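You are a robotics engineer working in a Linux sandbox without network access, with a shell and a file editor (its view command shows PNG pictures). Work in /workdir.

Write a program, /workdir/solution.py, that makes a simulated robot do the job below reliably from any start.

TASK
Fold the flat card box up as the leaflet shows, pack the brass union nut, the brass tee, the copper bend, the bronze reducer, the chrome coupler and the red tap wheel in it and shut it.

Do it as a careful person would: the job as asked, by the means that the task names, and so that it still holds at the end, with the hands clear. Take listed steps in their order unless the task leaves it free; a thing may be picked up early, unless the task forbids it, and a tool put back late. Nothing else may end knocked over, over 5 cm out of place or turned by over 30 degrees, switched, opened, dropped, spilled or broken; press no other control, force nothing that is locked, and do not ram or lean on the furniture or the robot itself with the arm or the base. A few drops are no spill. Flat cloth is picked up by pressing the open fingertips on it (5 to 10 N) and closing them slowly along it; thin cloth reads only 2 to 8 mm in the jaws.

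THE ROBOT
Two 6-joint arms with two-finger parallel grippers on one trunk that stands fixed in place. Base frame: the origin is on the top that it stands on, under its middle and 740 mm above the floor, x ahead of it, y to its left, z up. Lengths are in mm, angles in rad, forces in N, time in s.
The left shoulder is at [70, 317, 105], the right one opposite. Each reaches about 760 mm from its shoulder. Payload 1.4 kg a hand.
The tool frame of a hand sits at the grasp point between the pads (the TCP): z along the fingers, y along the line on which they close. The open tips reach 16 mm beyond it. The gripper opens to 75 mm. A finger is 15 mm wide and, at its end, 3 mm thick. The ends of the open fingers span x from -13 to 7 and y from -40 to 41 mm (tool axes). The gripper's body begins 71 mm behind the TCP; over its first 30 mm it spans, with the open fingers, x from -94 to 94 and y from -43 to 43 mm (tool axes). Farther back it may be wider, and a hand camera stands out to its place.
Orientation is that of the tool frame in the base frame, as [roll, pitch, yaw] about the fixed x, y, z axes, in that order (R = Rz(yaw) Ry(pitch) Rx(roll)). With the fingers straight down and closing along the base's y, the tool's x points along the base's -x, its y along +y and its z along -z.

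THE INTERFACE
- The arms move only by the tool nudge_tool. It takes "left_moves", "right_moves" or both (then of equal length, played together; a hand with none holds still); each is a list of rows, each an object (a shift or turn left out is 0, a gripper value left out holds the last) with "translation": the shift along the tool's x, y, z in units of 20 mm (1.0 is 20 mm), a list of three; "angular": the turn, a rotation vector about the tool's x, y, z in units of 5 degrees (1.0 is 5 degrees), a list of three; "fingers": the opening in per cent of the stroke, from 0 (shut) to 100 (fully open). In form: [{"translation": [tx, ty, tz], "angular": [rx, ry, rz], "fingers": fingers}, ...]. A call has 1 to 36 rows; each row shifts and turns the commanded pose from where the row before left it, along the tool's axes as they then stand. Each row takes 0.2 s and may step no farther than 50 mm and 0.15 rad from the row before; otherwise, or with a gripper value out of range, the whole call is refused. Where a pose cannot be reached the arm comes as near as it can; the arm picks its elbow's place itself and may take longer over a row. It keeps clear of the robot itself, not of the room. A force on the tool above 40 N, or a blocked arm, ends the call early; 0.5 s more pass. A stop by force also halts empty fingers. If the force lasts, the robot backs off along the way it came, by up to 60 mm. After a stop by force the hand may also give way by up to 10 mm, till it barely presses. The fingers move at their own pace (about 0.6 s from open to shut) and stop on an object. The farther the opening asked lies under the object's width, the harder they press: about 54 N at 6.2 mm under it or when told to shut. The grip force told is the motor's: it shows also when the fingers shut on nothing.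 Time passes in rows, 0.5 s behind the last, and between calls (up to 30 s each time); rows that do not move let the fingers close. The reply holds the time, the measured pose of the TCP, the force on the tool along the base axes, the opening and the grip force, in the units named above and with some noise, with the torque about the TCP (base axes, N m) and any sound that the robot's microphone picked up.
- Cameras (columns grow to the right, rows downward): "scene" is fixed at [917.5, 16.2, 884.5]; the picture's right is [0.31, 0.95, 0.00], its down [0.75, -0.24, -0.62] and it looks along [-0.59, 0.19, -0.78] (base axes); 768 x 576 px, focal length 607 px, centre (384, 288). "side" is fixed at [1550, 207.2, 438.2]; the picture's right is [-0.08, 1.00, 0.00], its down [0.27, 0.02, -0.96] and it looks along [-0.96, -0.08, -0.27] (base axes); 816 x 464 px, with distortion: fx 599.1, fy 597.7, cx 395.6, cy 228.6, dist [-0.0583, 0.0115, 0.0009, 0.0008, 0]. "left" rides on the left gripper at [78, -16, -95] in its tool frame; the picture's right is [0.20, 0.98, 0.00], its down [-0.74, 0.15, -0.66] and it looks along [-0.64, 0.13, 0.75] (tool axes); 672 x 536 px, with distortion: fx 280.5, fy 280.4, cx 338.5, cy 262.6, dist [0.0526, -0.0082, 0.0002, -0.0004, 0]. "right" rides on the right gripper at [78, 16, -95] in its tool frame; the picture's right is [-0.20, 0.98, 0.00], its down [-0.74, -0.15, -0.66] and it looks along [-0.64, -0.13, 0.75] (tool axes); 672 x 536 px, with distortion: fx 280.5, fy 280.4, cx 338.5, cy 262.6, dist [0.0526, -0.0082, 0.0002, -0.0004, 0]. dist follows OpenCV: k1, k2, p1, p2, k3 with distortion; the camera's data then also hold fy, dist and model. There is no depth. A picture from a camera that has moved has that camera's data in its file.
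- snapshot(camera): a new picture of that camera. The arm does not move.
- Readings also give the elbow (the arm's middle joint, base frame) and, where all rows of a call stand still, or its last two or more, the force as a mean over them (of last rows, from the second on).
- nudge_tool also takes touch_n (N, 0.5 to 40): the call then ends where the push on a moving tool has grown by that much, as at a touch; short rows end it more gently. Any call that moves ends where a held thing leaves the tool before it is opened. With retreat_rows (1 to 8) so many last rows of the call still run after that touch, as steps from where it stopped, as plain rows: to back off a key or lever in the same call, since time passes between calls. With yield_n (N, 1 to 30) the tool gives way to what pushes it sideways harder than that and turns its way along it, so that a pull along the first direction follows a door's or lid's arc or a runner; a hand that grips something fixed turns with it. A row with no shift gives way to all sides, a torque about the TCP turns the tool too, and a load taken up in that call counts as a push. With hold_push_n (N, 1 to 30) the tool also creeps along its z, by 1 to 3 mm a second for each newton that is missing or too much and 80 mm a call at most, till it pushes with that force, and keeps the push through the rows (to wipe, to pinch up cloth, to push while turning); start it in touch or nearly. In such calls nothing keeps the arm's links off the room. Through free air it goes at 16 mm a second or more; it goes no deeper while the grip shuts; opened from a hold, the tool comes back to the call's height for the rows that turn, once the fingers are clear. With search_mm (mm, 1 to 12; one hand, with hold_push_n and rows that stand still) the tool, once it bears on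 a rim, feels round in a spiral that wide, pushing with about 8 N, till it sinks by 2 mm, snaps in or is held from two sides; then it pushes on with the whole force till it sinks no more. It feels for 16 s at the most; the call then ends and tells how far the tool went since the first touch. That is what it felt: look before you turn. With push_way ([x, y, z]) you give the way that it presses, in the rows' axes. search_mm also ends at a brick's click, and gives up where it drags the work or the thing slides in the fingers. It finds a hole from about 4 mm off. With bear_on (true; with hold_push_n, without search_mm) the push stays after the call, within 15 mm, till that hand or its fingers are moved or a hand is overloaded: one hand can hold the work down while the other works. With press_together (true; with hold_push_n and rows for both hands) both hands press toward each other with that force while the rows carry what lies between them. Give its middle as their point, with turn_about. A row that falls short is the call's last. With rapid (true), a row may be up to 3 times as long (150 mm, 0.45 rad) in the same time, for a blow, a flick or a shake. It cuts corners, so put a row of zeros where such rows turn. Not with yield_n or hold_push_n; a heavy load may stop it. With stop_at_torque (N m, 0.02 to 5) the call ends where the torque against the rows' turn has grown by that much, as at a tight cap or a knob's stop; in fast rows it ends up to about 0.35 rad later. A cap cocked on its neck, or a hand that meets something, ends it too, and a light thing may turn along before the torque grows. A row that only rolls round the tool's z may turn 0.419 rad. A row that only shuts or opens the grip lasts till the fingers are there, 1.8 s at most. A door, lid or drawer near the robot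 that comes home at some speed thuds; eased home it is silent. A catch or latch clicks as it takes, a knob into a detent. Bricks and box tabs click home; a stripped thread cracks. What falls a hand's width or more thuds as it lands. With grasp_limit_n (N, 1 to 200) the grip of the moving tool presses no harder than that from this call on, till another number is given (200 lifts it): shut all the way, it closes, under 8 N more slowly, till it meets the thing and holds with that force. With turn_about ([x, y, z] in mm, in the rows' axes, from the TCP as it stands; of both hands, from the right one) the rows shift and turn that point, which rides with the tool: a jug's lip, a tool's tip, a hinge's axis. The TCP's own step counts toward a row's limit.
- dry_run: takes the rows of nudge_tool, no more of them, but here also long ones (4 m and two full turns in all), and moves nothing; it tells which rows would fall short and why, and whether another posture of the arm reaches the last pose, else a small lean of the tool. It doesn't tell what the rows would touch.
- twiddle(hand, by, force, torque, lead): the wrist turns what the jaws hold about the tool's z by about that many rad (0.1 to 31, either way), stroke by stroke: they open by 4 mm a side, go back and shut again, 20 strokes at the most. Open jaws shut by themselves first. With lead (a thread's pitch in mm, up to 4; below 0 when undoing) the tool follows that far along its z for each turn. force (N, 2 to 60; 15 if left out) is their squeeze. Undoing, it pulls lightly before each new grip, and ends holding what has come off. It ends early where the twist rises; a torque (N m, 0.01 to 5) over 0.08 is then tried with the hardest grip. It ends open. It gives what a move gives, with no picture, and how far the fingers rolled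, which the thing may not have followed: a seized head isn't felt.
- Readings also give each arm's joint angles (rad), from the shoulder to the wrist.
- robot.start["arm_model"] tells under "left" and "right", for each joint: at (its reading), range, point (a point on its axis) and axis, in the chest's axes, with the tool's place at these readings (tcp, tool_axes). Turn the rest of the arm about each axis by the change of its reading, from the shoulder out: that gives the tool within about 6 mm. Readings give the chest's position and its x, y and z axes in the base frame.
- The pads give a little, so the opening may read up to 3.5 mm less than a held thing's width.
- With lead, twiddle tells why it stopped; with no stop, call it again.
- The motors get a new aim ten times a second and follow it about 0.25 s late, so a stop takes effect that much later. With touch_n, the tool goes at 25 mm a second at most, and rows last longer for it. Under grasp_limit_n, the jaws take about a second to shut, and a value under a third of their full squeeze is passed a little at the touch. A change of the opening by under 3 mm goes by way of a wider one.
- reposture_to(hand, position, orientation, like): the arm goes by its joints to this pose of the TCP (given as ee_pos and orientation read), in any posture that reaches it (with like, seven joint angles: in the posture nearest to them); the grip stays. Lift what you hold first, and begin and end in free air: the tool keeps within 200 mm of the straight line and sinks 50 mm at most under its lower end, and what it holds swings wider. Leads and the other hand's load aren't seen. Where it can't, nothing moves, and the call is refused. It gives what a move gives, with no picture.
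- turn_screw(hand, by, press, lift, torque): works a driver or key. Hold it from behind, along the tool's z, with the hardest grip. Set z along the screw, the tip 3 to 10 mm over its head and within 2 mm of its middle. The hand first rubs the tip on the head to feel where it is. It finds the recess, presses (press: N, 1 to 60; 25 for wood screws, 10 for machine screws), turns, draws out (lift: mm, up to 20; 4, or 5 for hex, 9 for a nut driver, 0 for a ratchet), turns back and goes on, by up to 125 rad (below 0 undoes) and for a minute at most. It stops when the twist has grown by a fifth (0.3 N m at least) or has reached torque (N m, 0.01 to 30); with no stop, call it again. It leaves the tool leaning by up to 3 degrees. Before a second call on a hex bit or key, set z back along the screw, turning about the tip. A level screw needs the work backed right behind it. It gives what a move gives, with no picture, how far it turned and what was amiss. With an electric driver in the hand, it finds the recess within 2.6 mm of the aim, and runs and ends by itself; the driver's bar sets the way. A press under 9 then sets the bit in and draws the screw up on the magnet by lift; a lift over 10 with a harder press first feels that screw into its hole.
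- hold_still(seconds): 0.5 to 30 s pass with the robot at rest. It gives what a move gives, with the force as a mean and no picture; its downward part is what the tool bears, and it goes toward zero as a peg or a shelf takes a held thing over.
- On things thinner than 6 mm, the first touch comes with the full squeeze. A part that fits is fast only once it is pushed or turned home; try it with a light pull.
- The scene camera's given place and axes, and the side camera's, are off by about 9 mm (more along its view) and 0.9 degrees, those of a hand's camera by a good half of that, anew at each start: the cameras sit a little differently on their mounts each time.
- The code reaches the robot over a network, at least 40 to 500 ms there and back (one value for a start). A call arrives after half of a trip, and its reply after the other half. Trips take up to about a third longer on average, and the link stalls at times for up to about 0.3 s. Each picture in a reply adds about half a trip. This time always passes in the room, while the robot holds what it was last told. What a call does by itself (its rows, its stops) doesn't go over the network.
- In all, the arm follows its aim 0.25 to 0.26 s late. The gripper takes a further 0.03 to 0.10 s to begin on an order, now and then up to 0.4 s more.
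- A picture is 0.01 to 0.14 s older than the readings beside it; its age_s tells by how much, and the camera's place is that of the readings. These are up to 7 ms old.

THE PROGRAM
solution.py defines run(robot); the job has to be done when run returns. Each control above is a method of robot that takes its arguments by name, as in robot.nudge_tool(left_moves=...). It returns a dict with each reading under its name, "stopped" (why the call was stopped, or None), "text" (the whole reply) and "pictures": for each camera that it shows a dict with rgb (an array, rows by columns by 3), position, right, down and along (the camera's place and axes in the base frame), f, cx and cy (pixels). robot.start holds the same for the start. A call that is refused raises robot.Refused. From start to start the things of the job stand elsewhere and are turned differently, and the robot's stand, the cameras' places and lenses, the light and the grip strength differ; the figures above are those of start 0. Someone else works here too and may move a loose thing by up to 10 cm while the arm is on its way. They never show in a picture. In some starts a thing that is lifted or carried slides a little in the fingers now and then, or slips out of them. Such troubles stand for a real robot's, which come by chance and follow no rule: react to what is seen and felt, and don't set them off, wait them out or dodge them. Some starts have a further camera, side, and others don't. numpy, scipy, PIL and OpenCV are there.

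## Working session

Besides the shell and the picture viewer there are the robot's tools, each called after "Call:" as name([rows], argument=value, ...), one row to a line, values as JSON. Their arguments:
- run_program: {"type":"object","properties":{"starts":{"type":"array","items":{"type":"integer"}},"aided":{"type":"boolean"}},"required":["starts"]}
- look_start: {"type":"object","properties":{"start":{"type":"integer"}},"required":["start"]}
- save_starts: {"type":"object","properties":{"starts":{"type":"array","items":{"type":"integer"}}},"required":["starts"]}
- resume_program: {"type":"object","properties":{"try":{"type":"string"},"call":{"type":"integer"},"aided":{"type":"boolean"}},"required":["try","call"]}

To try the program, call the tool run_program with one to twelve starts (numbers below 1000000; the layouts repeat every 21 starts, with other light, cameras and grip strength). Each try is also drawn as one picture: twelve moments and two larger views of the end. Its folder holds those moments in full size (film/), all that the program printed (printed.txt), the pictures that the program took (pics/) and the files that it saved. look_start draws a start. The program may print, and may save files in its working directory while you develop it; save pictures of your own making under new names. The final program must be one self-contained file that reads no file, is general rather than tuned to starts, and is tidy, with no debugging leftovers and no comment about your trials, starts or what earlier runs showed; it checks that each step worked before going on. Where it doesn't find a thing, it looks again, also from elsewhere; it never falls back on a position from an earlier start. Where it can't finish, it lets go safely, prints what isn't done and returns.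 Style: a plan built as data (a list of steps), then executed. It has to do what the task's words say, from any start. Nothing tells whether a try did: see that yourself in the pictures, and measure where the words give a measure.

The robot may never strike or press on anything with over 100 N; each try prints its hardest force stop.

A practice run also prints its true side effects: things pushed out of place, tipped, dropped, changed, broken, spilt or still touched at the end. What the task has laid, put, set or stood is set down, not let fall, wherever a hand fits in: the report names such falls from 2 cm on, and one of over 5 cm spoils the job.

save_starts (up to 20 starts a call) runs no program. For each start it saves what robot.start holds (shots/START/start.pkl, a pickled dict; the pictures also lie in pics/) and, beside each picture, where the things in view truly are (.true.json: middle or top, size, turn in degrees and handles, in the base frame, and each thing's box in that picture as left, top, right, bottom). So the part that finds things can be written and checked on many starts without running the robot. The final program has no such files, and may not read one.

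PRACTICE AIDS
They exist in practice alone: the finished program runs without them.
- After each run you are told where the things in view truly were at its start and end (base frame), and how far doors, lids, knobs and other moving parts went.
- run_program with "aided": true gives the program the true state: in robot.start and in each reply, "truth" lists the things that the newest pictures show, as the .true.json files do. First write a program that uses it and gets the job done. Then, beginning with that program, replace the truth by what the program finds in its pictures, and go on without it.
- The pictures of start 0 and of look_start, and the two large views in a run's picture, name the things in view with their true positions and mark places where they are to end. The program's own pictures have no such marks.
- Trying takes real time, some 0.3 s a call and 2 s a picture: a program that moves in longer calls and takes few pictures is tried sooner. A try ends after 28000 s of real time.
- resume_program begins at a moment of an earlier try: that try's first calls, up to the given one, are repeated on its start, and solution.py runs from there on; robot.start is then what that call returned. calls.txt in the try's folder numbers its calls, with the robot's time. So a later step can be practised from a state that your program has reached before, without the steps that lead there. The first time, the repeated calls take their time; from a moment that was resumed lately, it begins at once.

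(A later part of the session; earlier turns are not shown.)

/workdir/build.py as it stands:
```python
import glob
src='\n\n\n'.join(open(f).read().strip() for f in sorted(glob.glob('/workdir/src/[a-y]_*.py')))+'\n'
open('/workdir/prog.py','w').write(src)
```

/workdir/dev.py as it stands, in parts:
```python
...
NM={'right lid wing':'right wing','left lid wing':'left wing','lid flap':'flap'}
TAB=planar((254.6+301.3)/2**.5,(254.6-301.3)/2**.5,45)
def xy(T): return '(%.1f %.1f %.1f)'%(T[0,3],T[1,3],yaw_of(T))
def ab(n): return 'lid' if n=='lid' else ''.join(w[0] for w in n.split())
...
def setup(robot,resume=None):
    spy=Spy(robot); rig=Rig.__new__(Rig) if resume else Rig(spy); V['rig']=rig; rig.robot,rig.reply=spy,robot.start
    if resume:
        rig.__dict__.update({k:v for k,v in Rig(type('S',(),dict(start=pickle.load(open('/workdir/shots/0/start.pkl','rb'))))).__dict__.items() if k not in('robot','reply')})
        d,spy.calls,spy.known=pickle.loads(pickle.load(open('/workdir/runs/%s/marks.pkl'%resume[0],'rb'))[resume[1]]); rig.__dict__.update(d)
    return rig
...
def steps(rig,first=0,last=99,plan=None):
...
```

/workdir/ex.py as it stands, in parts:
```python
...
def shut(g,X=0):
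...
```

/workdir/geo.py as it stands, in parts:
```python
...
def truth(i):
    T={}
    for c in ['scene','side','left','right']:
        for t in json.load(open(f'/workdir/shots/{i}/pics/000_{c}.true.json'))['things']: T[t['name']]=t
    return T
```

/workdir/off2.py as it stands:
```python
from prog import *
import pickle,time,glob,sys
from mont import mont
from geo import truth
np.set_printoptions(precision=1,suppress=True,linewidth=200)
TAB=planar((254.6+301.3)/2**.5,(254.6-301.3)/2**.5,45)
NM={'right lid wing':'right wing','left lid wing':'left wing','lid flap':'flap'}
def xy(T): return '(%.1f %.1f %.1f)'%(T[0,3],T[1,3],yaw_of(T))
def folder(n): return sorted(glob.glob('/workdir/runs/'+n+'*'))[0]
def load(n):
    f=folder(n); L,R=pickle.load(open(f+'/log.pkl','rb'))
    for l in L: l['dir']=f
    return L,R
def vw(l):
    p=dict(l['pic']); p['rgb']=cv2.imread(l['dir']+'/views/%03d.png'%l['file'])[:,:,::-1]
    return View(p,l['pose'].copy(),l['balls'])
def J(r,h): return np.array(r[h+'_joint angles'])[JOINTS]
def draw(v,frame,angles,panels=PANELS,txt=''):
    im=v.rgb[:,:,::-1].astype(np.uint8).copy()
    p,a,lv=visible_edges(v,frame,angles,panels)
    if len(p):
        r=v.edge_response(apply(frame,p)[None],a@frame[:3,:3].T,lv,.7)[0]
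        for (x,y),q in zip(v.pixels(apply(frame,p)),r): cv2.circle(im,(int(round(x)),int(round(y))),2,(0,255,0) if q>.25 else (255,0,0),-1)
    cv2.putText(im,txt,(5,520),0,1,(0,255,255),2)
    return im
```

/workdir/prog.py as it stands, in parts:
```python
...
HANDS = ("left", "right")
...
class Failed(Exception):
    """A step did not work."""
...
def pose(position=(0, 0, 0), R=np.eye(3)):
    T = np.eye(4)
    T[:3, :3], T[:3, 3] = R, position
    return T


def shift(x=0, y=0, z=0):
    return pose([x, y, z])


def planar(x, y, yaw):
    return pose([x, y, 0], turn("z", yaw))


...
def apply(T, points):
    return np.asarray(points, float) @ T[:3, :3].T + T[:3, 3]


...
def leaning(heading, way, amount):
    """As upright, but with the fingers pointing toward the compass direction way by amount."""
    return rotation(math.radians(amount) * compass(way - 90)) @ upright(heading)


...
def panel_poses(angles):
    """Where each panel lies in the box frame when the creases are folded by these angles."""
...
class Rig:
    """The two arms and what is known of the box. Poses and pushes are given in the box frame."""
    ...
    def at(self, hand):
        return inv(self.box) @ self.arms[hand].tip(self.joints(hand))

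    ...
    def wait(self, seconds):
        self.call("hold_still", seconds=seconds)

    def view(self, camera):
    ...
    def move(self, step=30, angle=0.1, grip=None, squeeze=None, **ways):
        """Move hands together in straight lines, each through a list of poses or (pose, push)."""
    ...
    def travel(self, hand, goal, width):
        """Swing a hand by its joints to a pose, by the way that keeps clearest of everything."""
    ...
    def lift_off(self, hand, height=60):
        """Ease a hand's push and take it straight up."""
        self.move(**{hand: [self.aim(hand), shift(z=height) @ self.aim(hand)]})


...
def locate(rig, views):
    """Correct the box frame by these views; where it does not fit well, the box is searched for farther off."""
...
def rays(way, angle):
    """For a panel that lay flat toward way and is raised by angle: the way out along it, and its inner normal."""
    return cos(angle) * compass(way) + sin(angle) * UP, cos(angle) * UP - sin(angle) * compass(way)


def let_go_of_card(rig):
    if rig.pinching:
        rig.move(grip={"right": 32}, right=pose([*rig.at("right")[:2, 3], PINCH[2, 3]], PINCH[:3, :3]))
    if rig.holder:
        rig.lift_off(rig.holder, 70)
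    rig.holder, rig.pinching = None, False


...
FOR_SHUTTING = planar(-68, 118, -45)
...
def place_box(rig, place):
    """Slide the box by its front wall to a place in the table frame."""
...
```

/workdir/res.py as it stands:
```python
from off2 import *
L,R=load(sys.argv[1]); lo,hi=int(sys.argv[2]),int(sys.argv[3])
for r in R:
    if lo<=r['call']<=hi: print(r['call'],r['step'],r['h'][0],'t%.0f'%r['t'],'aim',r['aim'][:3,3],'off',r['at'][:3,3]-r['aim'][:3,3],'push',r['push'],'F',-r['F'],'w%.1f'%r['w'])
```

Call:
resume_program(try="068_start12", call=450, aided=true)

```text
start 12: the program ran to its end; ended at 903 s after 36 calls; force stops 0; side effects: none; picture: runs/069_start12/film.png
truly, at the start (base frame, mm): flat card box middle [245.0, 79.0, 2.0], turned 12.0 degrees; brass union nut middle [471.0, 332.0, 12.0], turned -20.0 degrees; flat card box inside top [245.0, 81.0, 3.0], turned 12.0 degrees; brass tee middle [529.0, 310.0, 14.0], turned -20.0 degrees; copper bend middle [596.0, 287.0, 13.0], turned -20.0 degrees; bronze reducer middle [495.0, 398.0, 14.0], turned -20.0 degrees; chrome coupler middle [554.0, 377.0, 14.0], turned -20.0 degrees; red tap wheel middle [612.0, 356.0, 13.0], turned -20.0 degrees; pink t-shirt middle [312.0, 496.0, 31.0], its own corners (two of the hem, then the upper outer ends) [[379.0, 426.0, 2.0], [313.0, 468.0, 1.0], [385.0, 569.0, 1.0], [317.0, 393.0, 3.0]], the middle of its top edge [300.0, 590.0, 2.0], 18% lying open; flat card box inner wall middle [276.0, -61.0, 2.0], turned to 0.0 degrees (shut 90.0, open 0.0); flat card box wall top middle [271.0, -36.0, 2.0], turned to -0.0 degrees (shut 90.0, open 0.0); flat card box lid flap middle [190.0, 333.0, 2.0], turned to 0.0 degrees (shut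 90.0, open 0.0); flat card box right front ear middle [382.0, 12.0, 2.0], turned to -0.0 degrees (shut 90.0, open 0.0); flat card box front wall middle [265.0, -11.0, 2.0], turned to -0.0 degrees (shut 90.0, open 0.0); flat card box left front ear middle [149.0, -39.0, 2.0], turned to -0.0 degrees (shut 90.0, open 0.0); flat card box right lid wing middle [313.0, 279.0, 2.0], turned to 0.0 degrees (shut 90.0, open 0.0)
truly, at the end (base frame, mm): flat card box middle [259.0, 10.0, 2.0], turned 2.0 degrees; brass union nut middle [205.0, 37.0, 11.0], turned -146.0 degrees; flat card box inside top [259.0, 12.0, 3.0], turned 2.0 degrees; brass tee middle [259.0, 46.0, 13.0], turned -97.0 degrees; copper bend middle [307.0, 42.0, 12.0], turned -89.0 degrees; bronze reducer middle [205.0, -6.0, 13.0], turned -139.0 degrees; chrome coupler middle [265.0, 2.0, 13.0], turned -87.0 degrees; red tap wheel middle [247.0, -13.0, 22.0], turned -99.0 degrees; flat card box wall top middle [261.0, -56.0, 47.0], turned to 87.7 degrees (shut 90.0, open 0.0); flat card box front wall middle [261.0, -59.0, 24.0], turned to 89.3 degrees (shut 90.0, open 0.0); flat card box inner wall middle [261.0, -52.0, 25.0], turned to 91.4 degrees (shut 90.0, open 0.0); flat card box right lid wing middle [346.0, 108.0, 99.0], turned to 95.4 degrees (shut 90.0, open 0.0); flat card box right back ear middle [328.0, 78.0, 24.0], turned to 90.0 degrees (shut 90.0, open 0.0); flat card box left side middle [162.0, 6.0, 24.0], turned to 89.1 degrees (shut 90.0, open 0.0); flat card box right side middle [356.0, 13.0, 24.0], turned to 89.1 degrees (shut 90.0, open 0.0); flat card box lid middle [255.0, 121.0, 94.0], turned to 42.7 degrees (shut 90.0, open 0.0)
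truly, parts that move: flat card box inner wall turns from 90 (shut) to 0 (open) degrees: 0 at the start, 0 to 91.9 on the way, 91.4 at the end; flat card box wall top turns from 90 (shut) to 0 (open) degrees: -0 at the start, -0 to 89.7 on the way, 87.7 at the end; flat card box lid flap turns from 90 (shut) to 0 (open) degrees: 0 at the start, 0 to 72.1 on the way, 21.8 at the end; flat card box right front ear turns from 90 (shut) to 0 (open) degrees: -0 at the start, -0 to 89.6 on the way, 89.6 at the end; flat card box front wall turns from 90 (shut) to 0 (open) degrees: -0 at the start, -0 to 90.1 on the way, 89.3 at the end; flat card box left front ear turns from 90 (shut) to 0 (open) degrees: -0 at the start, -0 to 89.7 on the way, 89.6 at the end; flat card box right lid wing turns from 90 (shut) to 0 (open) degrees: 0 at the start, 0 to 96 on the way, 95.4 at the end; flat card box left side turns from 90 (shut) to 0 (open) degrees: 89.2 at the start, 89.1 to 89.2 on the way, 89.1 at the end
STEP 28 see that all six are in the box call 450 t 830 real 0
   view 0 l true (-62.3 49.6 -0.0) wt=
     find_box (-63.0 51.6 -0.0) q0.25 0.1s
     find_box (-62.7 51.8 0.1) q0.25 0.2s
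     find_fittings nut 0.52 e(-2 -2), tee 0.63 e(-1 1 4), bend 0.57 e(-2 1 -4), reducer 0.61 e(-4 -3), coupler 0.60 e(9 2 173), wheel 0.44 e(6 1) 0.5s
STEP 29 shut the lid call 452 t 831 real 4
   view 1 l true (-62.3 49.6 -0.0) rw=
   view 2 r true (-62.3 49.6 -0.0) wt=
     find_box (-61.0 49.6 1.1) q0.26 0.1s
     find_box (8.0 -59.4 4.8) q0.07 0.2s
     find_box (-61.0 49.6 1.1) q0.00 0.0s
     find_box (-61.0 49.6 1.1) q0.00 0.0s
   view 3 l true (-72.9 116.7 -44.0) i
   view 4 r true (-72.9 116.7 -44.0) i
     find_box (-74.0 120.0 -44.3) q0.37 0.0s
   view 5 l true (-72.9 116.7 -44.0) w
   view 6 r true (-72.9 116.7 -44.0) w
     find_box (-74.9 121.7 -43.8) q0.24 0.1s
     find_box (-117.9 -17.2 -39.4) q0.04 0.2s
   view 7 l true (-64.4 125.2 -43.0) f
   view 8 s true (-64.4 125.2 -43.0) f
     find_box (-67.3 128.3 -43.1) q0.31 0.1s
     find_box (-62.8 134.2 -47.5) q0.32 0.2s
     find_angle back wall 78 q0.32 0.6s
     find_angle lid 62 q0.44 0.5s
   view 9 l true (-64.4 125.2 -43.0) w
     find_box (-65.9 129.7 -44.0) q0.42 0.1s
     find_angle back wall 80 q0.38 0.8s
     find_angle lid 60 q0.41 0.6s
   view 10 l true (-64.4 125.2 -43.0) w
     find_box (-66.3 129.4 -44.1) q0.40 0.1s
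     find_angle back wall 80 q0.33 1.1s
     find_angle lid 60 q0.35 0.9s
  CHECK False bw 80/None lid 60/60.8
FAILED
END 30 call 486 t 903 real 101
```

```bash
cd /workdir; python3 res.py 069 0 999 | cut -c1-200; cat runs/069_start12/calls.txt | sed -n '450,490p' | cut -c1-100; ls runs/069_start12 runs/069_start12/film
```

```text
451 28 l t831 aim [-0.  25.1 94.9] off [0.1 2.1 0.8] push [0. 0. 0.] F [ 0.3 -3.1  0.9] w62.4
453 29 l t834 aim [169.9 110.1 109.9] off [-0.  -0.3 -1.8] push [0. 0. 0.] F [-1.1  2.6 -1.4] w62.4
455 29 r t837 aim [-20.  -65.8  70. ] off [-1.5  2.9 -3.2] push [0. 0. 0.] F [-1.7  1.1 -1.3] w35.7
457 29 r t840 aim [-20.  -65.8  12. ] off [-1.   0.1 -1.4] push [0. 0. 0.] F [-0.2 -0.9 -0.5] w35.7
458 29 r t842 aim [-20.  -65.8  12. ] off [-1.1 -0.2 -2.6] push [0. 0. 0.] F [-1.3 -0.4 -2.4] w8.7
459 29 l t845 aim [368.4 280.9 169.9] off [ 0.1  0.8 -2.9] push [0. 0. 0.] F [3.3 0.  2. ] w62.4
460 29 r t849 aim [-67.8  38.3  12. ] off [-2.5 -1.1 -2.4] push [ 0.  0. -5.] F [-0.7  1.4 -3.4] w8.7
463 29 r t851 aim [-17.3 -65.8  12. ] off [-1.1  0.5 -2.1] push [0. 0. 0.] F [-1.1 -1.3 -0.1] w31.6
464 29 r t853 aim [-17.3 -65.8  81.9] off [ 0.4 -1.3  1.4] push [0. 0. 0.] F [1.  0.6 2.2] w31.6
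465 29 l t856 aim [ -0.1 259.3 118.6] off [-1.5  2.  -0.4] push [0. 0. 0.] F [-2.7 -1.   0.7] w0.0
468 29 l t858 aim [ -0.  259.3  48.6] off [-1.2  0.6 -1.2] push [0. 0. 0.] F [ 0.1 -0.4 -0.9] w0.0
469 29 r t861 aim [ -0.  -96.4  57.1] off [-1.9 -0.9 -2.8] push [0. 0. 0.] F [ 0.2  0.7 -1.9] w25.7
470 29 r t862 aim [ -0.  -61.4  49.1] off [-3.5 -0.9 -4.1] push [0. 0. 0.] F [ 0.7  0.5 -1. ] w25.7
471 29 l t868 aim [ -0.1  73.4 142.8] off [ 0.3 -3.9 -0.1] push [-0. -2.  0.] F [ 2.4 -1.6  1.2] w0.0
472 29 l t871 aim [ -0.1  -4.9 106.5] off [-0.6 -4.7 -2.6] push [-0.  -1.7 -2.2] F [-1.2 -0.5 -2.6] w0.0
472 29 r t871 aim [ -0.  -61.4  49.1] off [-0.8 -1.3 -2.2] push [0.  1.5 0. ] F [-0.6 -0.5  0.3] w25.7
473 29 r t874 aim [ -0.  -67.6 120.2] off [ 1.6  1.1 -0.5] push [0. 0. 0.] F [-0.7  1.   0.6] w18.7
474 29 l t877 aim [ -0.1 -13.2  97.6] off [-0.3 -5.  -6.4] push [-0.  -3.4 -2.4] F [ 0.6 -1.5 -0.4] w0.0
474 29 r t877 aim [ -0.  -64.5  79.7] off [-1.9  0.7 -2.8] push [ 0.   3.9 -2.2] F [ 1.9  3.7 -1.9] w18.7
475 29 l t879 aim [ -0.  -25.4  79. ] off [ 0.   0.  -2.6] push [-0.  -3.6 -3.3] F [-1.6 -4.2 -6.5] w0.0
475 29 r t879 aim [ -0.  -64.1  49.1] off [0.  5.5 6.1] push [ 0.   6.  -0.2] F [ 0.1  6.4 -4.9] w18.5
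476 29 l t881 aim [ -0.  -30.8  65. ] off [-0.5  5.3 10.1] push [-0.  -3.3 -4.9] F [ -1.1  -9.6 -14.9] w0.0
477 29 l t884 aim [ -0.  -31.1  63.3] off [-0.4 -0.2 -7.6] push [-0.  -1.7 -5. ] F [-1.9 -0.4 -5.6] w0.0
477 29 r t884 aim [ -0.  -91.4  74.1] off [0.5 0.9 1.5] push [0. 0. 0.] F [-0.7 -0.2  1.2] w18.7
478 29 l t885 aim [ -0.  -32.3  49.7] off [-0.2  0.7  0.5] push [-0. -2. -9.] F [ -0.4  -3.7 -16.5] w0.0
480 29 l t892 aim [ -0.1 -32.3 139.6] off [ 0.1  1.6 -0.2] push [0. 0. 0.] F [-0.1 -0.2  1.1] w0.0
483 29 l t899 aim [175.5 213.5 144.5] off [-1.5 -2.1 -4.1] push [0. 0. 0.] F [-0.6 -0.3 -1.1] w0.0
485 29 l t903 aim [169.9 110.  109.9] off [-3.8 -1.3 -1.9] push [0. 0. 0.] F [ 3.7 -1.4  1.1] w0.0
450 829.8 s snapshot
451 830.9 s nudge_tool
452 831.2 s snapshot
453 834.0 s nudge_tool
454 834.3 s snapshot
455 837.4 s nudge_tool
456 837.6 s snapshot
457 839.8 s nudge_tool
458 841.5 s nudge_tool
459 845.3 s nudge_tool
460 848.7 s nudge_tool
461 849.0 s snapshot
462 849.4 s snapshot
463 851.3 s nudge_tool
464 852.9 s nudge_tool
465 855.5 s nudge_tool
466 855.7 s snapshot
467 856.1 s snapshot
468 857.9 s nudge_tool
469 860.7 s nudge_tool
470 862.3 s nudge_tool
471 868.3 s nudge_tool
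472 871.4 s nudge_tool
473 873.8 s nudge_tool
474 876.6 s nudge_tool
475 879.2 s nudge_tool
476 881.2 s nudge_tool
477 883.5 s nudge_tool
478 885.4 s nudge_tool
479 890.2 s hold_still
480 892.4 s nudge_tool
481 892.6 s snapshot
482 893.1 s snapshot
483 899.4 s nudge_tool
484 899.7 s snapshot
485 902.7 s nudge_tool
486 903.0 s snapshot
runs/069_start12:
calls.txt
film
film.png
log.pkl
marks.pkl
pics
printed.txt
solution.py
views

runs/069_start12/film:
00_688s.png
01_725s.png
02_725s.png
03_764s.png
04_764s.png
05_805s.png
06_805s.png
07_849s.png
08_849s.png
09_893s.png
10_893s.png
11_903s.png
```

View /workdir/runs/069_start12/film.png

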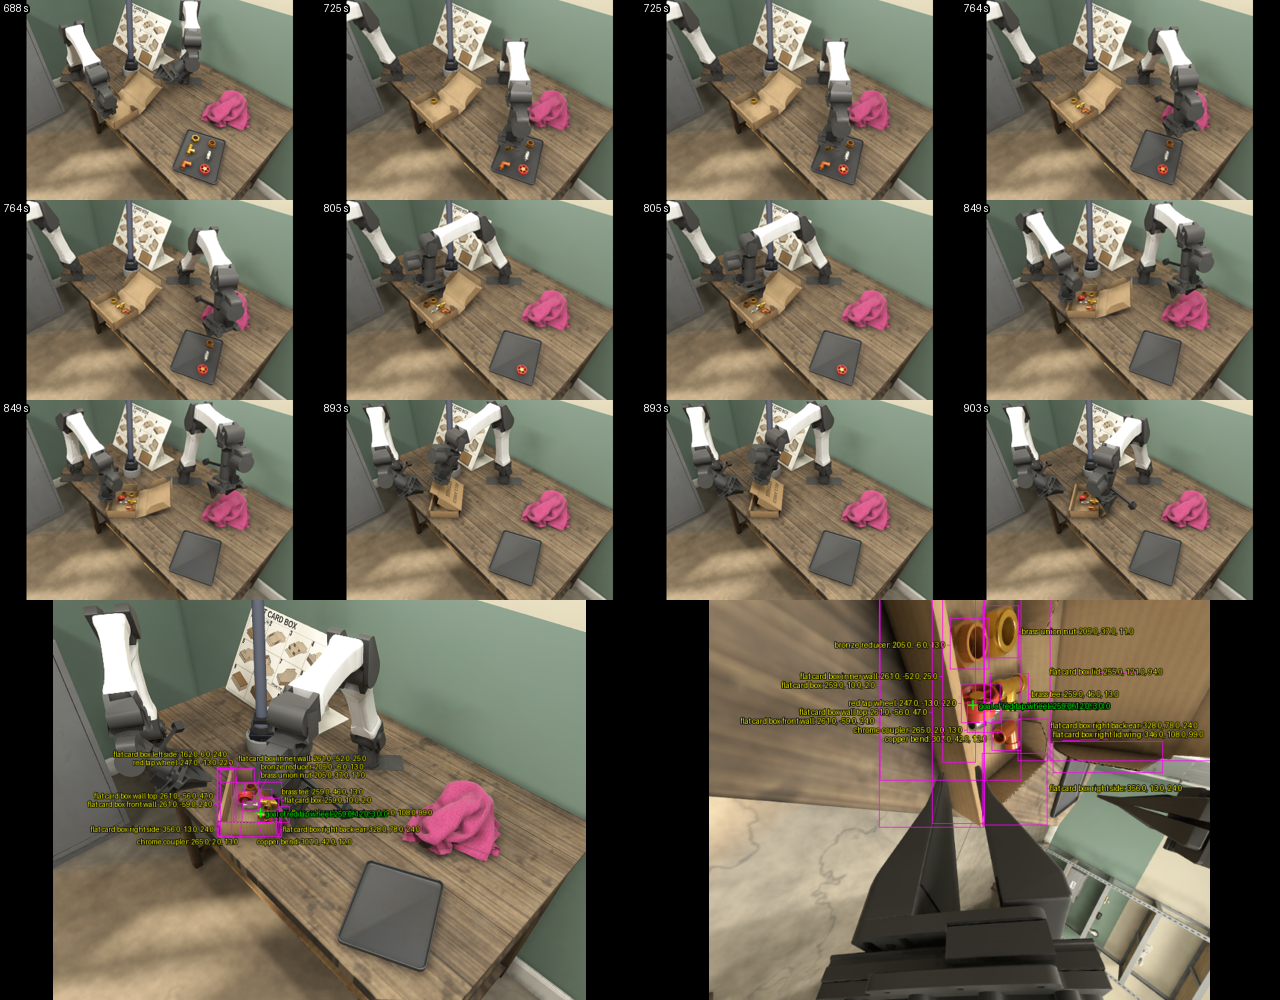

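```bash
cd /workdir; cat >> dev.py <<'E'
_play2=Rig.play
def play2(rig,paths,*a):
    _play2(rig,paths,*a)
    if V.get('peek') and paths and rig.robot.calls>=V['peek']:
        K={}; b=None
        for c in V.get('cams',('scene','right')):
            r=rig.robot.snapshot(camera=c); K.update({NM.get(n[14:],n[14:]):t['now'] for n,t in rig.robot.truth.items() if 'now' in t}); b=rig.robot.truth.get('flat card box',b)
            os.makedirs('peek',exist_ok=True); V['n']=V.get('n',0)+1; cv2.imwrite('peek/%03d.png'%V['n'],np.asarray(r['pictures'][c]['rgb'])[:,:,::-1])
        print('  PEEK',V['n'],rig.robot.calls,'L',rig.at('left')[:3,3],'R',rig.at('right')[:3,3],' '.join('%s=%.0f'%(ab(n),a) for n,a in K.items() if n in V.get('watch',('back wall','lid','flap','left wing','right wing'))),'box',b and xy(inv(TAB)@planar(*b['centre'][:2],b['yaw'])),b and b.get('tilt'))
Rig.play=play2
E
cat > solution.py <<'E'
import sys; sys.path.insert(0,'/workdir')
from dev import *
def run(robot):
    rig=setup(robot,('068_start12',28)); V['peek']=466
    steps(rig,29,30)
E
cat mont.py
```

```text
import cv2, numpy as np, sys, glob
def mont(ims,cols,out,w=None):
    if w: ims=[cv2.resize(i,(w,int(w*i.shape[0]/i.shape[1])),interpolation=cv2.INTER_AREA) for i in ims]
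    h=max(i.shape[0] for i in ims); w=max(i.shape[1] for i in ims)
    rows=(len(ims)+cols-1)//cols; M=np.zeros((rows*h,cols*w,3),np.uint8)
    for k,i in enumerate(ims): M[k//cols*h:k//cols*h+i.shape[0],k%cols*w:k%cols*w+i.shape[1]]=i
    cv2.imwrite(out,M)
if __name__=='__main__':
    cols,w=int(sys.argv[1]),int(sys.argv[2]); ims=[]
    for f in sys.argv[3:]:
        i=cv2.imread(f); cv2.putText(i,f.split('/')[-1][:-4],(5,22),0,0.7,(0,255,255),2); ims.append(i)
    mont(ims,cols,'/workdir/v/a.png',w)
```

Call:
resume_program(try="068_start12", call=450, aided=true)

```text
start 12: the program ran to its end; ended at 913 s after 62 calls; force stops 0; side effects: none; picture: runs/070_start12/film.png
truly, at the start (base frame, mm): flat card box middle [245.0, 79.0, 2.0], turned 12.0 degrees; brass union nut middle [471.0, 332.0, 12.0], turned -20.0 degrees; flat card box inside top [245.0, 81.0, 3.0], turned 12.0 degrees; brass tee middle [529.0, 310.0, 14.0], turned -20.0 degrees; copper bend middle [596.0, 287.0, 13.0], turned -20.0 degrees; bronze reducer middle [495.0, 398.0, 14.0], turned -20.0 degrees; chrome coupler middle [554.0, 377.0, 14.0], turned -20.0 degrees; red tap wheel middle [612.0, 356.0, 13.0], turned -20.0 degrees; pink t-shirt middle [312.0, 496.0, 31.0], its own corners (two of the hem, then the upper outer ends) [[379.0, 426.0, 2.0], [313.0, 468.0, 1.0], [385.0, 569.0, 1.0], [317.0, 393.0, 3.0]], the middle of its top edge [300.0, 590.0, 2.0], 18% lying open; flat card box inner wall middle [276.0, -61.0, 2.0], turned to 0.0 degrees (shut 90.0, open 0.0); flat card box wall top middle [271.0, -36.0, 2.0], turned to -0.0 degrees (shut 90.0, open 0.0); flat card box lid flap middle [190.0, 333.0, 2.0], turned to 0.0 degrees (shut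 90.0, open 0.0); flat card box right front ear middle [382.0, 12.0, 2.0], turned to -0.0 degrees (shut 90.0, open 0.0); flat card box front wall middle [265.0, -11.0, 2.0], turned to -0.0 degrees (shut 90.0, open 0.0); flat card box left front ear middle [149.0, -39.0, 2.0], turned to -0.0 degrees (shut 90.0, open 0.0); flat card box right lid wing middle [313.0, 279.0, 2.0], turned to 0.0 degrees (shut 90.0, open 0.0)
truly, at the end (base frame, mm): flat card box middle [257.0, 6.0, 2.0], turned 2.0 degrees; brass union nut middle [203.0, 33.0, 11.0], turned -147.0 degrees; flat card box inside top [256.0, 7.0, 3.0], turned 2.0 degrees; brass tee middle [256.0, 43.0, 13.0], turned -98.0 degrees; copper bend middle [304.0, 38.0, 12.0], turned -89.0 degrees; bronze reducer middle [203.0, -9.0, 13.0], turned -139.0 degrees; chrome coupler middle [262.0, -1.0, 13.0], turned -87.0 degrees; red tap wheel middle [245.0, -15.0, 22.0], turned -99.0 degrees; flat card box wall top middle [259.0, -60.0, 47.0], turned to 87.7 degrees (shut 90.0, open 0.0); flat card box front wall middle [259.0, -64.0, 24.0], turned to 89.3 degrees (shut 90.0, open 0.0); flat card box inner wall middle [258.0, -56.0, 25.0], turned to 91.4 degrees (shut 90.0, open 0.0); flat card box right lid wing middle [344.0, 103.0, 99.0], turned to 95.6 degrees (shut 90.0, open 0.0); flat card box right back ear middle [326.0, 74.0, 24.0], turned to 89.5 degrees (shut 90.0, open 0.0); flat card box left side middle [160.0, 3.0, 24.0], turned to 89.1 degrees (shut 90.0, open 0.0); flat card box right side middle [353.0, 9.0, 24.0], turned to 89.1 degrees (shut 90.0, open 0.0); flat card box lid middle [253.0, 116.0, 94.0], turned to 43.3 degrees (shut 90.0, open 0.0)
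truly, parts that move: flat card box inner wall turns from 90 (shut) to 0 (open) degrees: 0 at the start, 0 to 91.6 on the way, 91.4 at the end; flat card box wall top turns from 90 (shut) to 0 (open) degrees: -0 at the start, -0 to 89.1 on the way, 87.7 at the end; flat card box lid flap turns from 90 (shut) to 0 (open) degrees: 0 at the start, 0 to 77.2 on the way, 21.6 at the end; flat card box right front ear turns from 90 (shut) to 0 (open) degrees: -0 at the start, -0 to 89.6 on the way, 89.6 at the end; flat card box front wall turns from 90 (shut) to 0 (open) degrees: -0 at the start, -0 to 90.4 on the way, 89.3 at the end; flat card box left front ear turns from 90 (shut) to 0 (open) degrees: -0 at the start, -0 to 89.9 on the way, 89.6 at the end; flat card box right lid wing turns from 90 (shut) to 0 (open) degrees: 0 at the start, 0 to 95.9 on the way, 95.6 at the end; flat card box left back ear turns from 90 (shut) to 0 (open) degrees: 98.5 at the start, 90.5 to 98.5 on the way, 90.5 at the end
60.7 50.1 1.5) q0.00 0.0s
     find_box (-60.7 50.1 1.5) q0.00 0.0s
   view 2 l true (-76.4 117.5 -44.0) i
   view 3 r true (-76.4 117.5 -44.0) i
     find_box (-75.6 119.8 -44.0) q0.33 0.0s
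     find_box (-75.8 120.7 -44.2) q0.34 0.2s
   view 4 l true (-76.4 117.5 -44.0) w
   view 5 r true (-76.4 117.5 -44.0) w
     find_box (-77.6 121.1 -43.9) q0.24 0.1s
     find_box (-103.5 -39.6 -44.9) q0.06 0.2s
  PEEK 2 468 L [ -2.3 260.   48.2] R [-17.  -64.3  81.9] f=52 lid=6 box (-76.4 117.5 -44.0) 0
  PEEK 4 471 L [ -2.3 260.   48.2] R [ -2.8 -97.6  55. ] f=52 lid=6 lw=94 rw=96 box (-76.4 117.5 -44.0) 0
  PEEK 6 474 L [ -3.  259.8  47.7] R [ -3.4 -61.9  45.1] f=52 lid=6 box (-76.4 117.5 -44.0) 0
  PEEK 8 477 L [  0.1  68.9 141.9] R [ -3.7 -62.   44.9] f=51 lid=15 lw=94 rw=96 box (-76.4 117.5 -44.0) 0
  PEEK 10 480 L [ -0.4  -8.6 102.6] R [ -1.  -61.8  47.7] lid=54 f=51 lw=94 rw=96 box (-75.7 116.7 -44.0) 0
  PEEK 12 483 L [ -0.7  -8.3 102.1] R [  1.4 -66.7 121.5] f=51 lid=55 lw=94 rw=96 bw=91 box (-74.3 118.2 -44.0) 0
  PEEK 14 486 L [ -0.3 -18.6  91.1] R [ -1.3 -63.6  75.6] f=72 lid=71 lw=94 rw=96 box (-72.9 119.6 -44.0) 0
  PEEK 16 489 L [ -0.2 -26.2  78.8] R [ -0.3 -59.7  55.1] f=77 lid=79 lw=94 rw=96 box (-68.6 123.8 -43.0) 0
  PEEK 18 492 L [  0.2 -26.7  77.8] R [ -0.4 -59.6  55.2] f=77 lid=79 lw=94 rw=96 box (-68.6 123.8 -43.0) 0
  PEEK 20 495 L [ -0.3 -32.1  56. ] R [  0.8 -91.7  75.3] lid=86 f=34 lw=94 rw=96 box (-68.6 123.8 -43.0) 0
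  PEEK 22 498 L [  0. -32.  50.] R [  1.  -92.2  75.5] lid=88 f=4 lw=94 rw=96 box (-68.6 123.8 -43.0) 0
  PEEK 24 502 L [ -1.  -30.9 139.2] R [  1.5 -92.   76. ] f=21 lid=61 lw=93 rw=96 box (-68.6 123.8 -43.0) 0
   view 6 l true (-68.6 123.8 -43.0) f
   view 7 s true (-68.6 123.8 -43.0) f
     find_box (-71.7 126.5 -43.5) q0.30 0.1s
     find_box (-70.1 128.4 -44.1) q0.31 0.2s
     find_angle back wall 76 q0.33 0.5s
     find_angle lid 64 q0.43 0.4s
  PEEK 26 507 L [173.3 213.3 142.3] R [  0.9 -99.6  77.2] rw=96 f=22 box (-68.6 123.8 -43.0) 0
   view 8 l true (-68.6 123.8 -43.0) w
     find_box (-70.3 128.0 -44.0) q0.41 0.1s
     find_angle back wall 78 q0.37 0.8s
     find_angle lid 62 q0.41 0.7s
  PEEK 28 511 L [169.5 109.6 110.5] R [   2.2 -102.    77.1] rw=96 lid=43 box (-68.6 123.8 -43.0) 0
   view 9 l true (-68.6 123.8 -43.0) w
     find_box (-70.3 128.0 -44.2) q0.39 0.1s
     find_angle back wall 78 q0.33 1.1s
     find_angle lid 62 q0.36 0.9s
  CHECK False bw 78/None lid 62/43.3
FAILED
END 30 call 512 t 911 real 169
```

```bash
cd /workdir; python3 mont.py 4 480 runs/070_start12/peek/0{11,12,13,14,15,16,19,20}.png; grep -n "def shut" -A45 ex_good.py | head -90
```

```text
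222:def shut(g,X=0):
223-    RL=lean(0,-90,30); j=np.array([0,-np.cos(D(30)),np.sin(D(30))]); f=RL[:,2]
224-    RR=lean(0,90,45); k=np.array([0,.707,.707]); w=19
225-    def L(A,r=98,F=None,Fy=0):
226-        T=poses(dict(bw=min(A,90),lid=max(A-90,0)))['lid']; n=T[:3,2]
227-        C=(T@[X,113.9+r,0,1])[:3] if A>55 else (T@[X,243,0,1])[:3]+20*f-5*j
228-        if F is None: F=np.interp(A,[25,90,100],[.5,2,275/r])
229-        return mk(C-np.interp(A,[140,170],[3.5,-3.5])*j,RL),n*F+[0,Fy,0]
230-    def R(th,ph,F=0,r=28):
231-        T=poses(dict(bw=90,lid=90-th,lf=ph))['lf']
232-        return mk((T@[X,241.9+r,0,1])[:3]-(w/2+3)*k,RR),T[:3,2]*F
233-    def show(t):
234-        print(t); g.dj('left'); g.dj('right'); g.snap('right')
235-    STOP=mk(np.array([X,-70.7,40])+w/2*k,RR)
236-    def W(A,back=0):
237-        R=lean(0,-90,np.interp(A,[0,25],[52,45])); E=(poses(dict(bw=A))['lid']@[X,243,0,1])[:3]+np.interp(A,[0,25],[0,20])*R[:,2]
238-        return mk(E+[0,3+back,0 if A else 4],R),np.array([0,-.5,.3])*(back==0)
239-    g.go(left=[mk([0,120,110],hand(-50,20)),mk([0,0,80])@W(0,35)[0],W(0,35)[0]],grip=dict(left=0))
240-    g.joint(right=mk([0,-30,20])@STOP,grip=dict(right=w)); g.go(right=STOP,step=10)
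241-    g.go(left=[W(0),W(8),W(16),W(25),W(35)]+[L(A) for A in (45,55,70,80,90)],step=12); show(90)
242-    g.go(left=[L(A) for A in (100,110,120,130,135,142)],right=(STOP,[0,1.5,0]),step=12); show(142); g.mark('sw')
243-    g.go(right=[mk([0,-42,20])@STOP,mk([0,-35,12])@R(38,58)[0],mk([0,0,12])@R(38,58)[0]],step=20); show('over')
244-    g.go(right=[R(38,58),R(35,75,2.5),R(31,92,4.5)],left=[L(142),L(145,Fy=-1),L(149,Fy=-2)],step=6); show('92')
245-    g.go(right=[R(26,102,5.5),R(21,106,6),R(18,106,6)],left=[L(154,Fy=-2.5),L(159,Fy=-2.5),L(162,F=3.5,Fy=-2.5)],step=5); show('entry'); g.mark('en')
246-    g.go(left=L(171,F=5,Fy=-2.5),step=3); show('in')
247-    g.go(right=[STOP,mk([0,-30,25])@STOP],left=L(172,F=5,Fy=-1),step=10); show('free')
248-    g.go(left=L(180,F=15,Fy=-2),step=3); show('down'); g.wait(4); show('press'); g.mark('sh')
249-    release(g,'left',90); show('let go'); g.wait(5); show('later'); g.snap('left')
250-
251-def tipback(g,a): g.go(right=(about([0,70.4,0],rot('x',-a))@HOLD,[0,0,-3]),step=12,turn=.08)
252-def sweep(g,k,d=48,gap=19,ln=20):
253-    way,head,hinge={'rw':(0,-90,(91.8,185)),'lw':(180,-90,(-91.8,185)),'lf':(90,0,(0,241.9))}[k]
254-    o=np.array([np.cos(D(way)),np.sin(D(way)),0]); j=o*np.cos(D(ln))+[0,0,np.sin(D(ln))]; R=lean(head,way,ln)
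255-    P=lambda w,z=4.2:mk(np.array([*hinge,z])-d*o+j*w/2,R)
256-    g.joint(left=P(75,105),grip=dict(left=75)); g.snap('left')
257-    g.go(left=[P(75,15),P(75),(P(75),[0,0,-15])],step=15); g.dj('left')
258-    g.go(left=(P(gap),[0,0,-17]),grip=dict(left=(75,gap)),step=3.5); g.wait(1.5); g.dj('left'); g.tell(); g.snap('left')
259-    g.go(left=(P(65),[0,0,-10]),grip=dict(left=(gap,65)),step=5); g.go(left=[P(65),P(65,90)]); g.snap('left')
```

View /workdir/v/a.png

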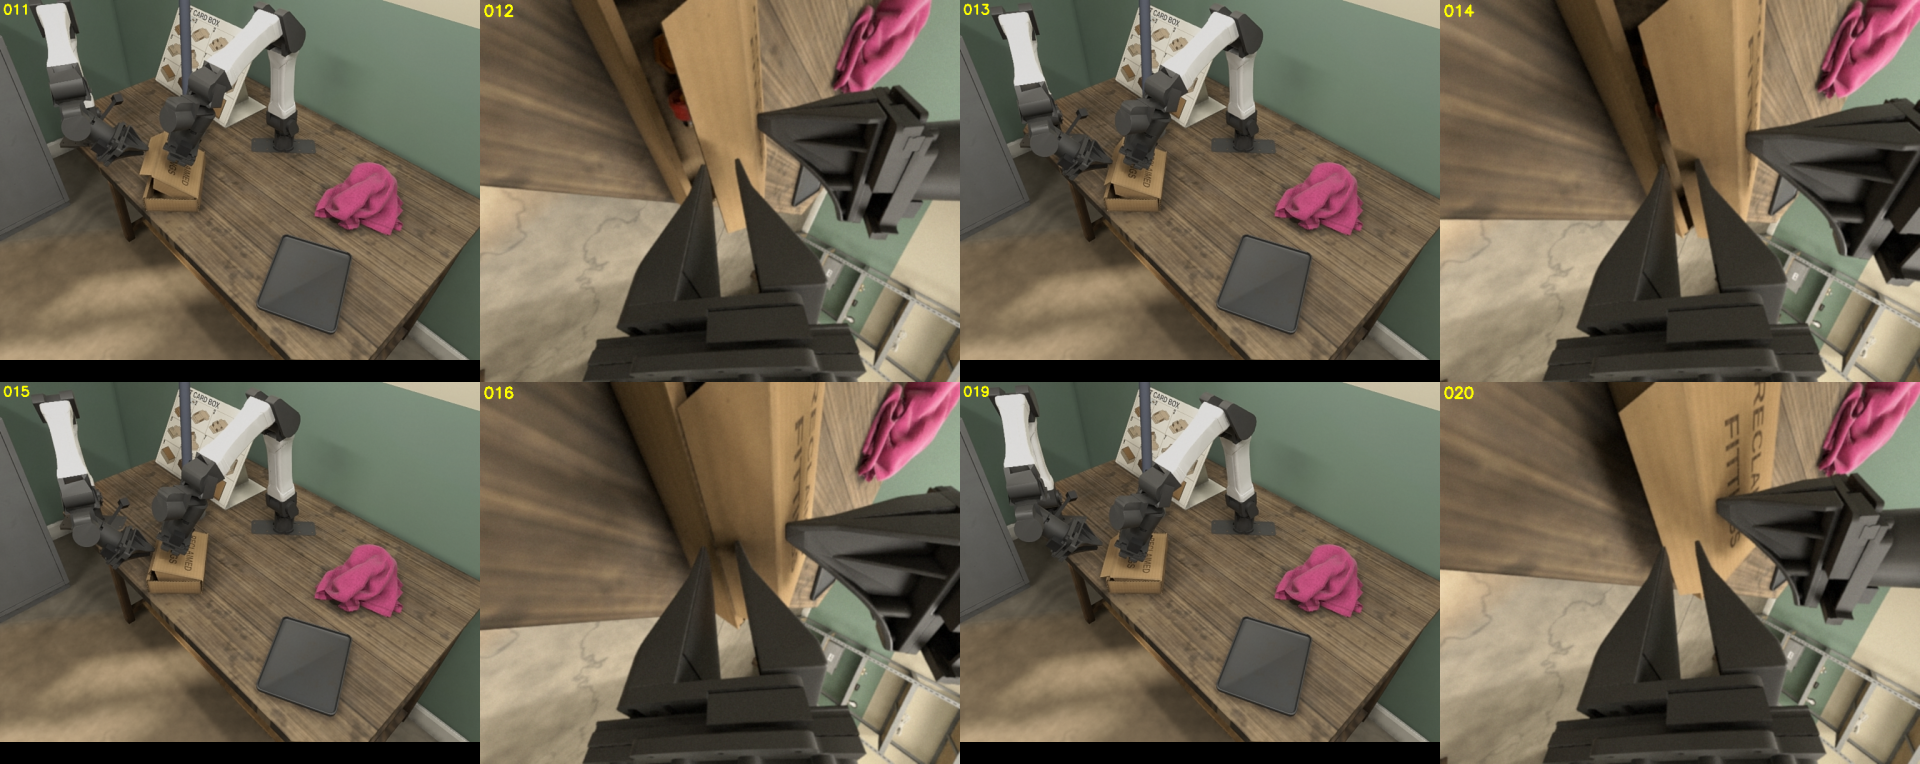

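```bash
cd /workdir; grep -h "CHECK" runs/065_start12/printed.txt; cat > src/l_shut.py <<'E'
# ---------------------------------------------------------------- shutting the box

ON_LID, ON_FLAP = leaning(0, -90, 30), leaning(0, 90, 45)
BY_FRONT_WALL = pose([0, -70.7, 40] + 13 * ON_FLAP[:, 1], ON_FLAP)


def swung(angle, flap=0):
    """The panels' poses when back wall and lid have together come round by that angle; 180 is shut."""
    return panel_poses({"back wall": min(angle, 90), "lid": max(angle - 90, 0), "flap": flap})


def hooking(angle):
    """The left fingers lie under the lid's far edge."""
    R = leaning(0, -90, np.interp(angle, [0, 25], [52, 45]))
    tip = apply(swung(angle)["lid"], [0, 243, 0]) + np.interp(angle, [0, 25], [0, 20]) * R[:, 2] + [0, 3, 0]
    return pose(tip, R), np.array([0, -0.5, 0.3])


def pushing(angle, forward=0, force=None):
    """The left fingers press on the lid and pull it forward."""
    T, across = swung(angle)["lid"], -ON_LID[:, 1]
    contact = apply(T, [0, 212, 0]) if angle > 55 else apply(T, [0, 243, 0]) + 20 * ON_LID[:, 2] - 5 * across
    push = (force or np.interp(angle, [25, 90, 100], [0.5, 2, 2.8])) * T[:3, 2] - [0, forward, 0]
    push[2] -= np.interp(angle, [55, 70, 110, 130], [0, 1.2, 1.2, 0])
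    return pose(contact - np.interp(angle, [140, 170], [3.5, -3.5]) * across, ON_LID), push


def tucking(angle, flap, force=0, beyond=0):
    """The upper right finger presses on the flap; the lid gives way by beyond."""
    T = swung(angle, flap)["flap"]
    return pose(apply(T, [0, 268, 0]) + [0, beyond, 0] - 9 * ON_FLAP[:, 1], ON_FLAP), force * T[:3, 2]


def swing_lid(rig):
    """The left hand brings the lid over and keeps it there, while the right steadies the box."""
    place_box(rig, FOR_SHUTTING)
    let_go_of_card(rig)
    first = max(rig.angles["back wall"] - 8, 1)
    behind = shift(y=35) @ hooking(first)[0]
    rig.travel("left", shift(z=70) @ behind, 0)
    locate(rig, [rig.view(hand) for hand in HANDS])
    rig.move(left=behind)
    rig.travel("right", shift(0, -35, 8) @ BY_FRONT_WALL, 26)
    rig.move(step=10, right=BY_FRONT_WALL)
    rig.move(step=12, left=[hooking(a) for a in (first, 8, 16, 25, 35) if a >= first] + [pushing(45), pushing(55)])
    rig.move(step=12, left=[pushing(a) for a in (70, 80, 90, 100, 110, 120, 130, 135, 142)],
             right=(BY_FRONT_WALL, np.array([0, 2, 0])))


def tuck_flap(rig):
    """The right hand bends the flap till it drops in behind the front wall; the left holds against it."""
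    over = tucking(142, 55)[0]
    rig.move(step=20, grip={"right": 12}, right=[shift(0, -42, 20) @ BY_FRONT_WALL, shift(0, -35, 12) @ over, shift(z=12) @ over])
    locate(rig, [rig.view("right")])
    rig.move(step=6, left=[pushing(142), pushing(145, 1), pushing(149, 2.5)],
             right=[over, tucking(145, 75, 2.5, 2), tucking(149, 92, 4.5, 5)])
    for more in (0, 1, 2):
        def both(angle):
            return pushing(angle, 3.5 + more / 2), tucking(angle, 104, 6 + more / 2, 8 + 5 * more)
        for angles in ((153, 153), (158, 163)):
            rig.move(step=5, **dict(zip(HANDS, map(list, zip(*map(both, angles))))))
        rig.move(step=3, left=pushing(170, 3, 4))
        if rig.at("left")[2, 3] < 68:
            break
    else:
        raise Failed("the flap does not drop in")
    rig.move(step=10, left=pushing(172, 1, 5), right=[BY_FRONT_WALL, shift(0, -30, 25) @ BY_FRONT_WALL])


def shut_lid(rig):
    swing_lid(rig)
    tuck_flap(rig)
    rig.move(step=3, left=pushing(180, 2, 9))
    rig.wait(4)
    rig.lift_off("left", 90)
E
python3 build.py; python3 -c "
from prog import *
print(ON_LID[:,1], rays(-90,30)[0], ON_FLAP[:,1], rays(90,45)[0])"; sed -i "s/V\['peek'\]=466/V['peek']=470; V['cams']=('right',)/" solution.py
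```

```text
  CHECK True bw 40/None
  CHECK True bw 32/None rw 80/80.0
  CHECK True bw 32/None lw 76/79.5
  CHECK True bw 16/None f 58/51.9
  CHECK True bw 6/None rw 96/96.0
  CHECK True bw 6/None lw 94/93.9
  CHECK True bw 28/None
  CHECK False bw 89/91.4 lid 91/7.7
[ 1.64071560e-17  8.66025404e-01 -5.00000000e-01] [ 5.30287619e-17 -8.66025404e-01  5.00000000e-01] [0.         0.70710678 0.70710678] [4.32978028e-17 7.07106781e-01 7.07106781e-01]
```

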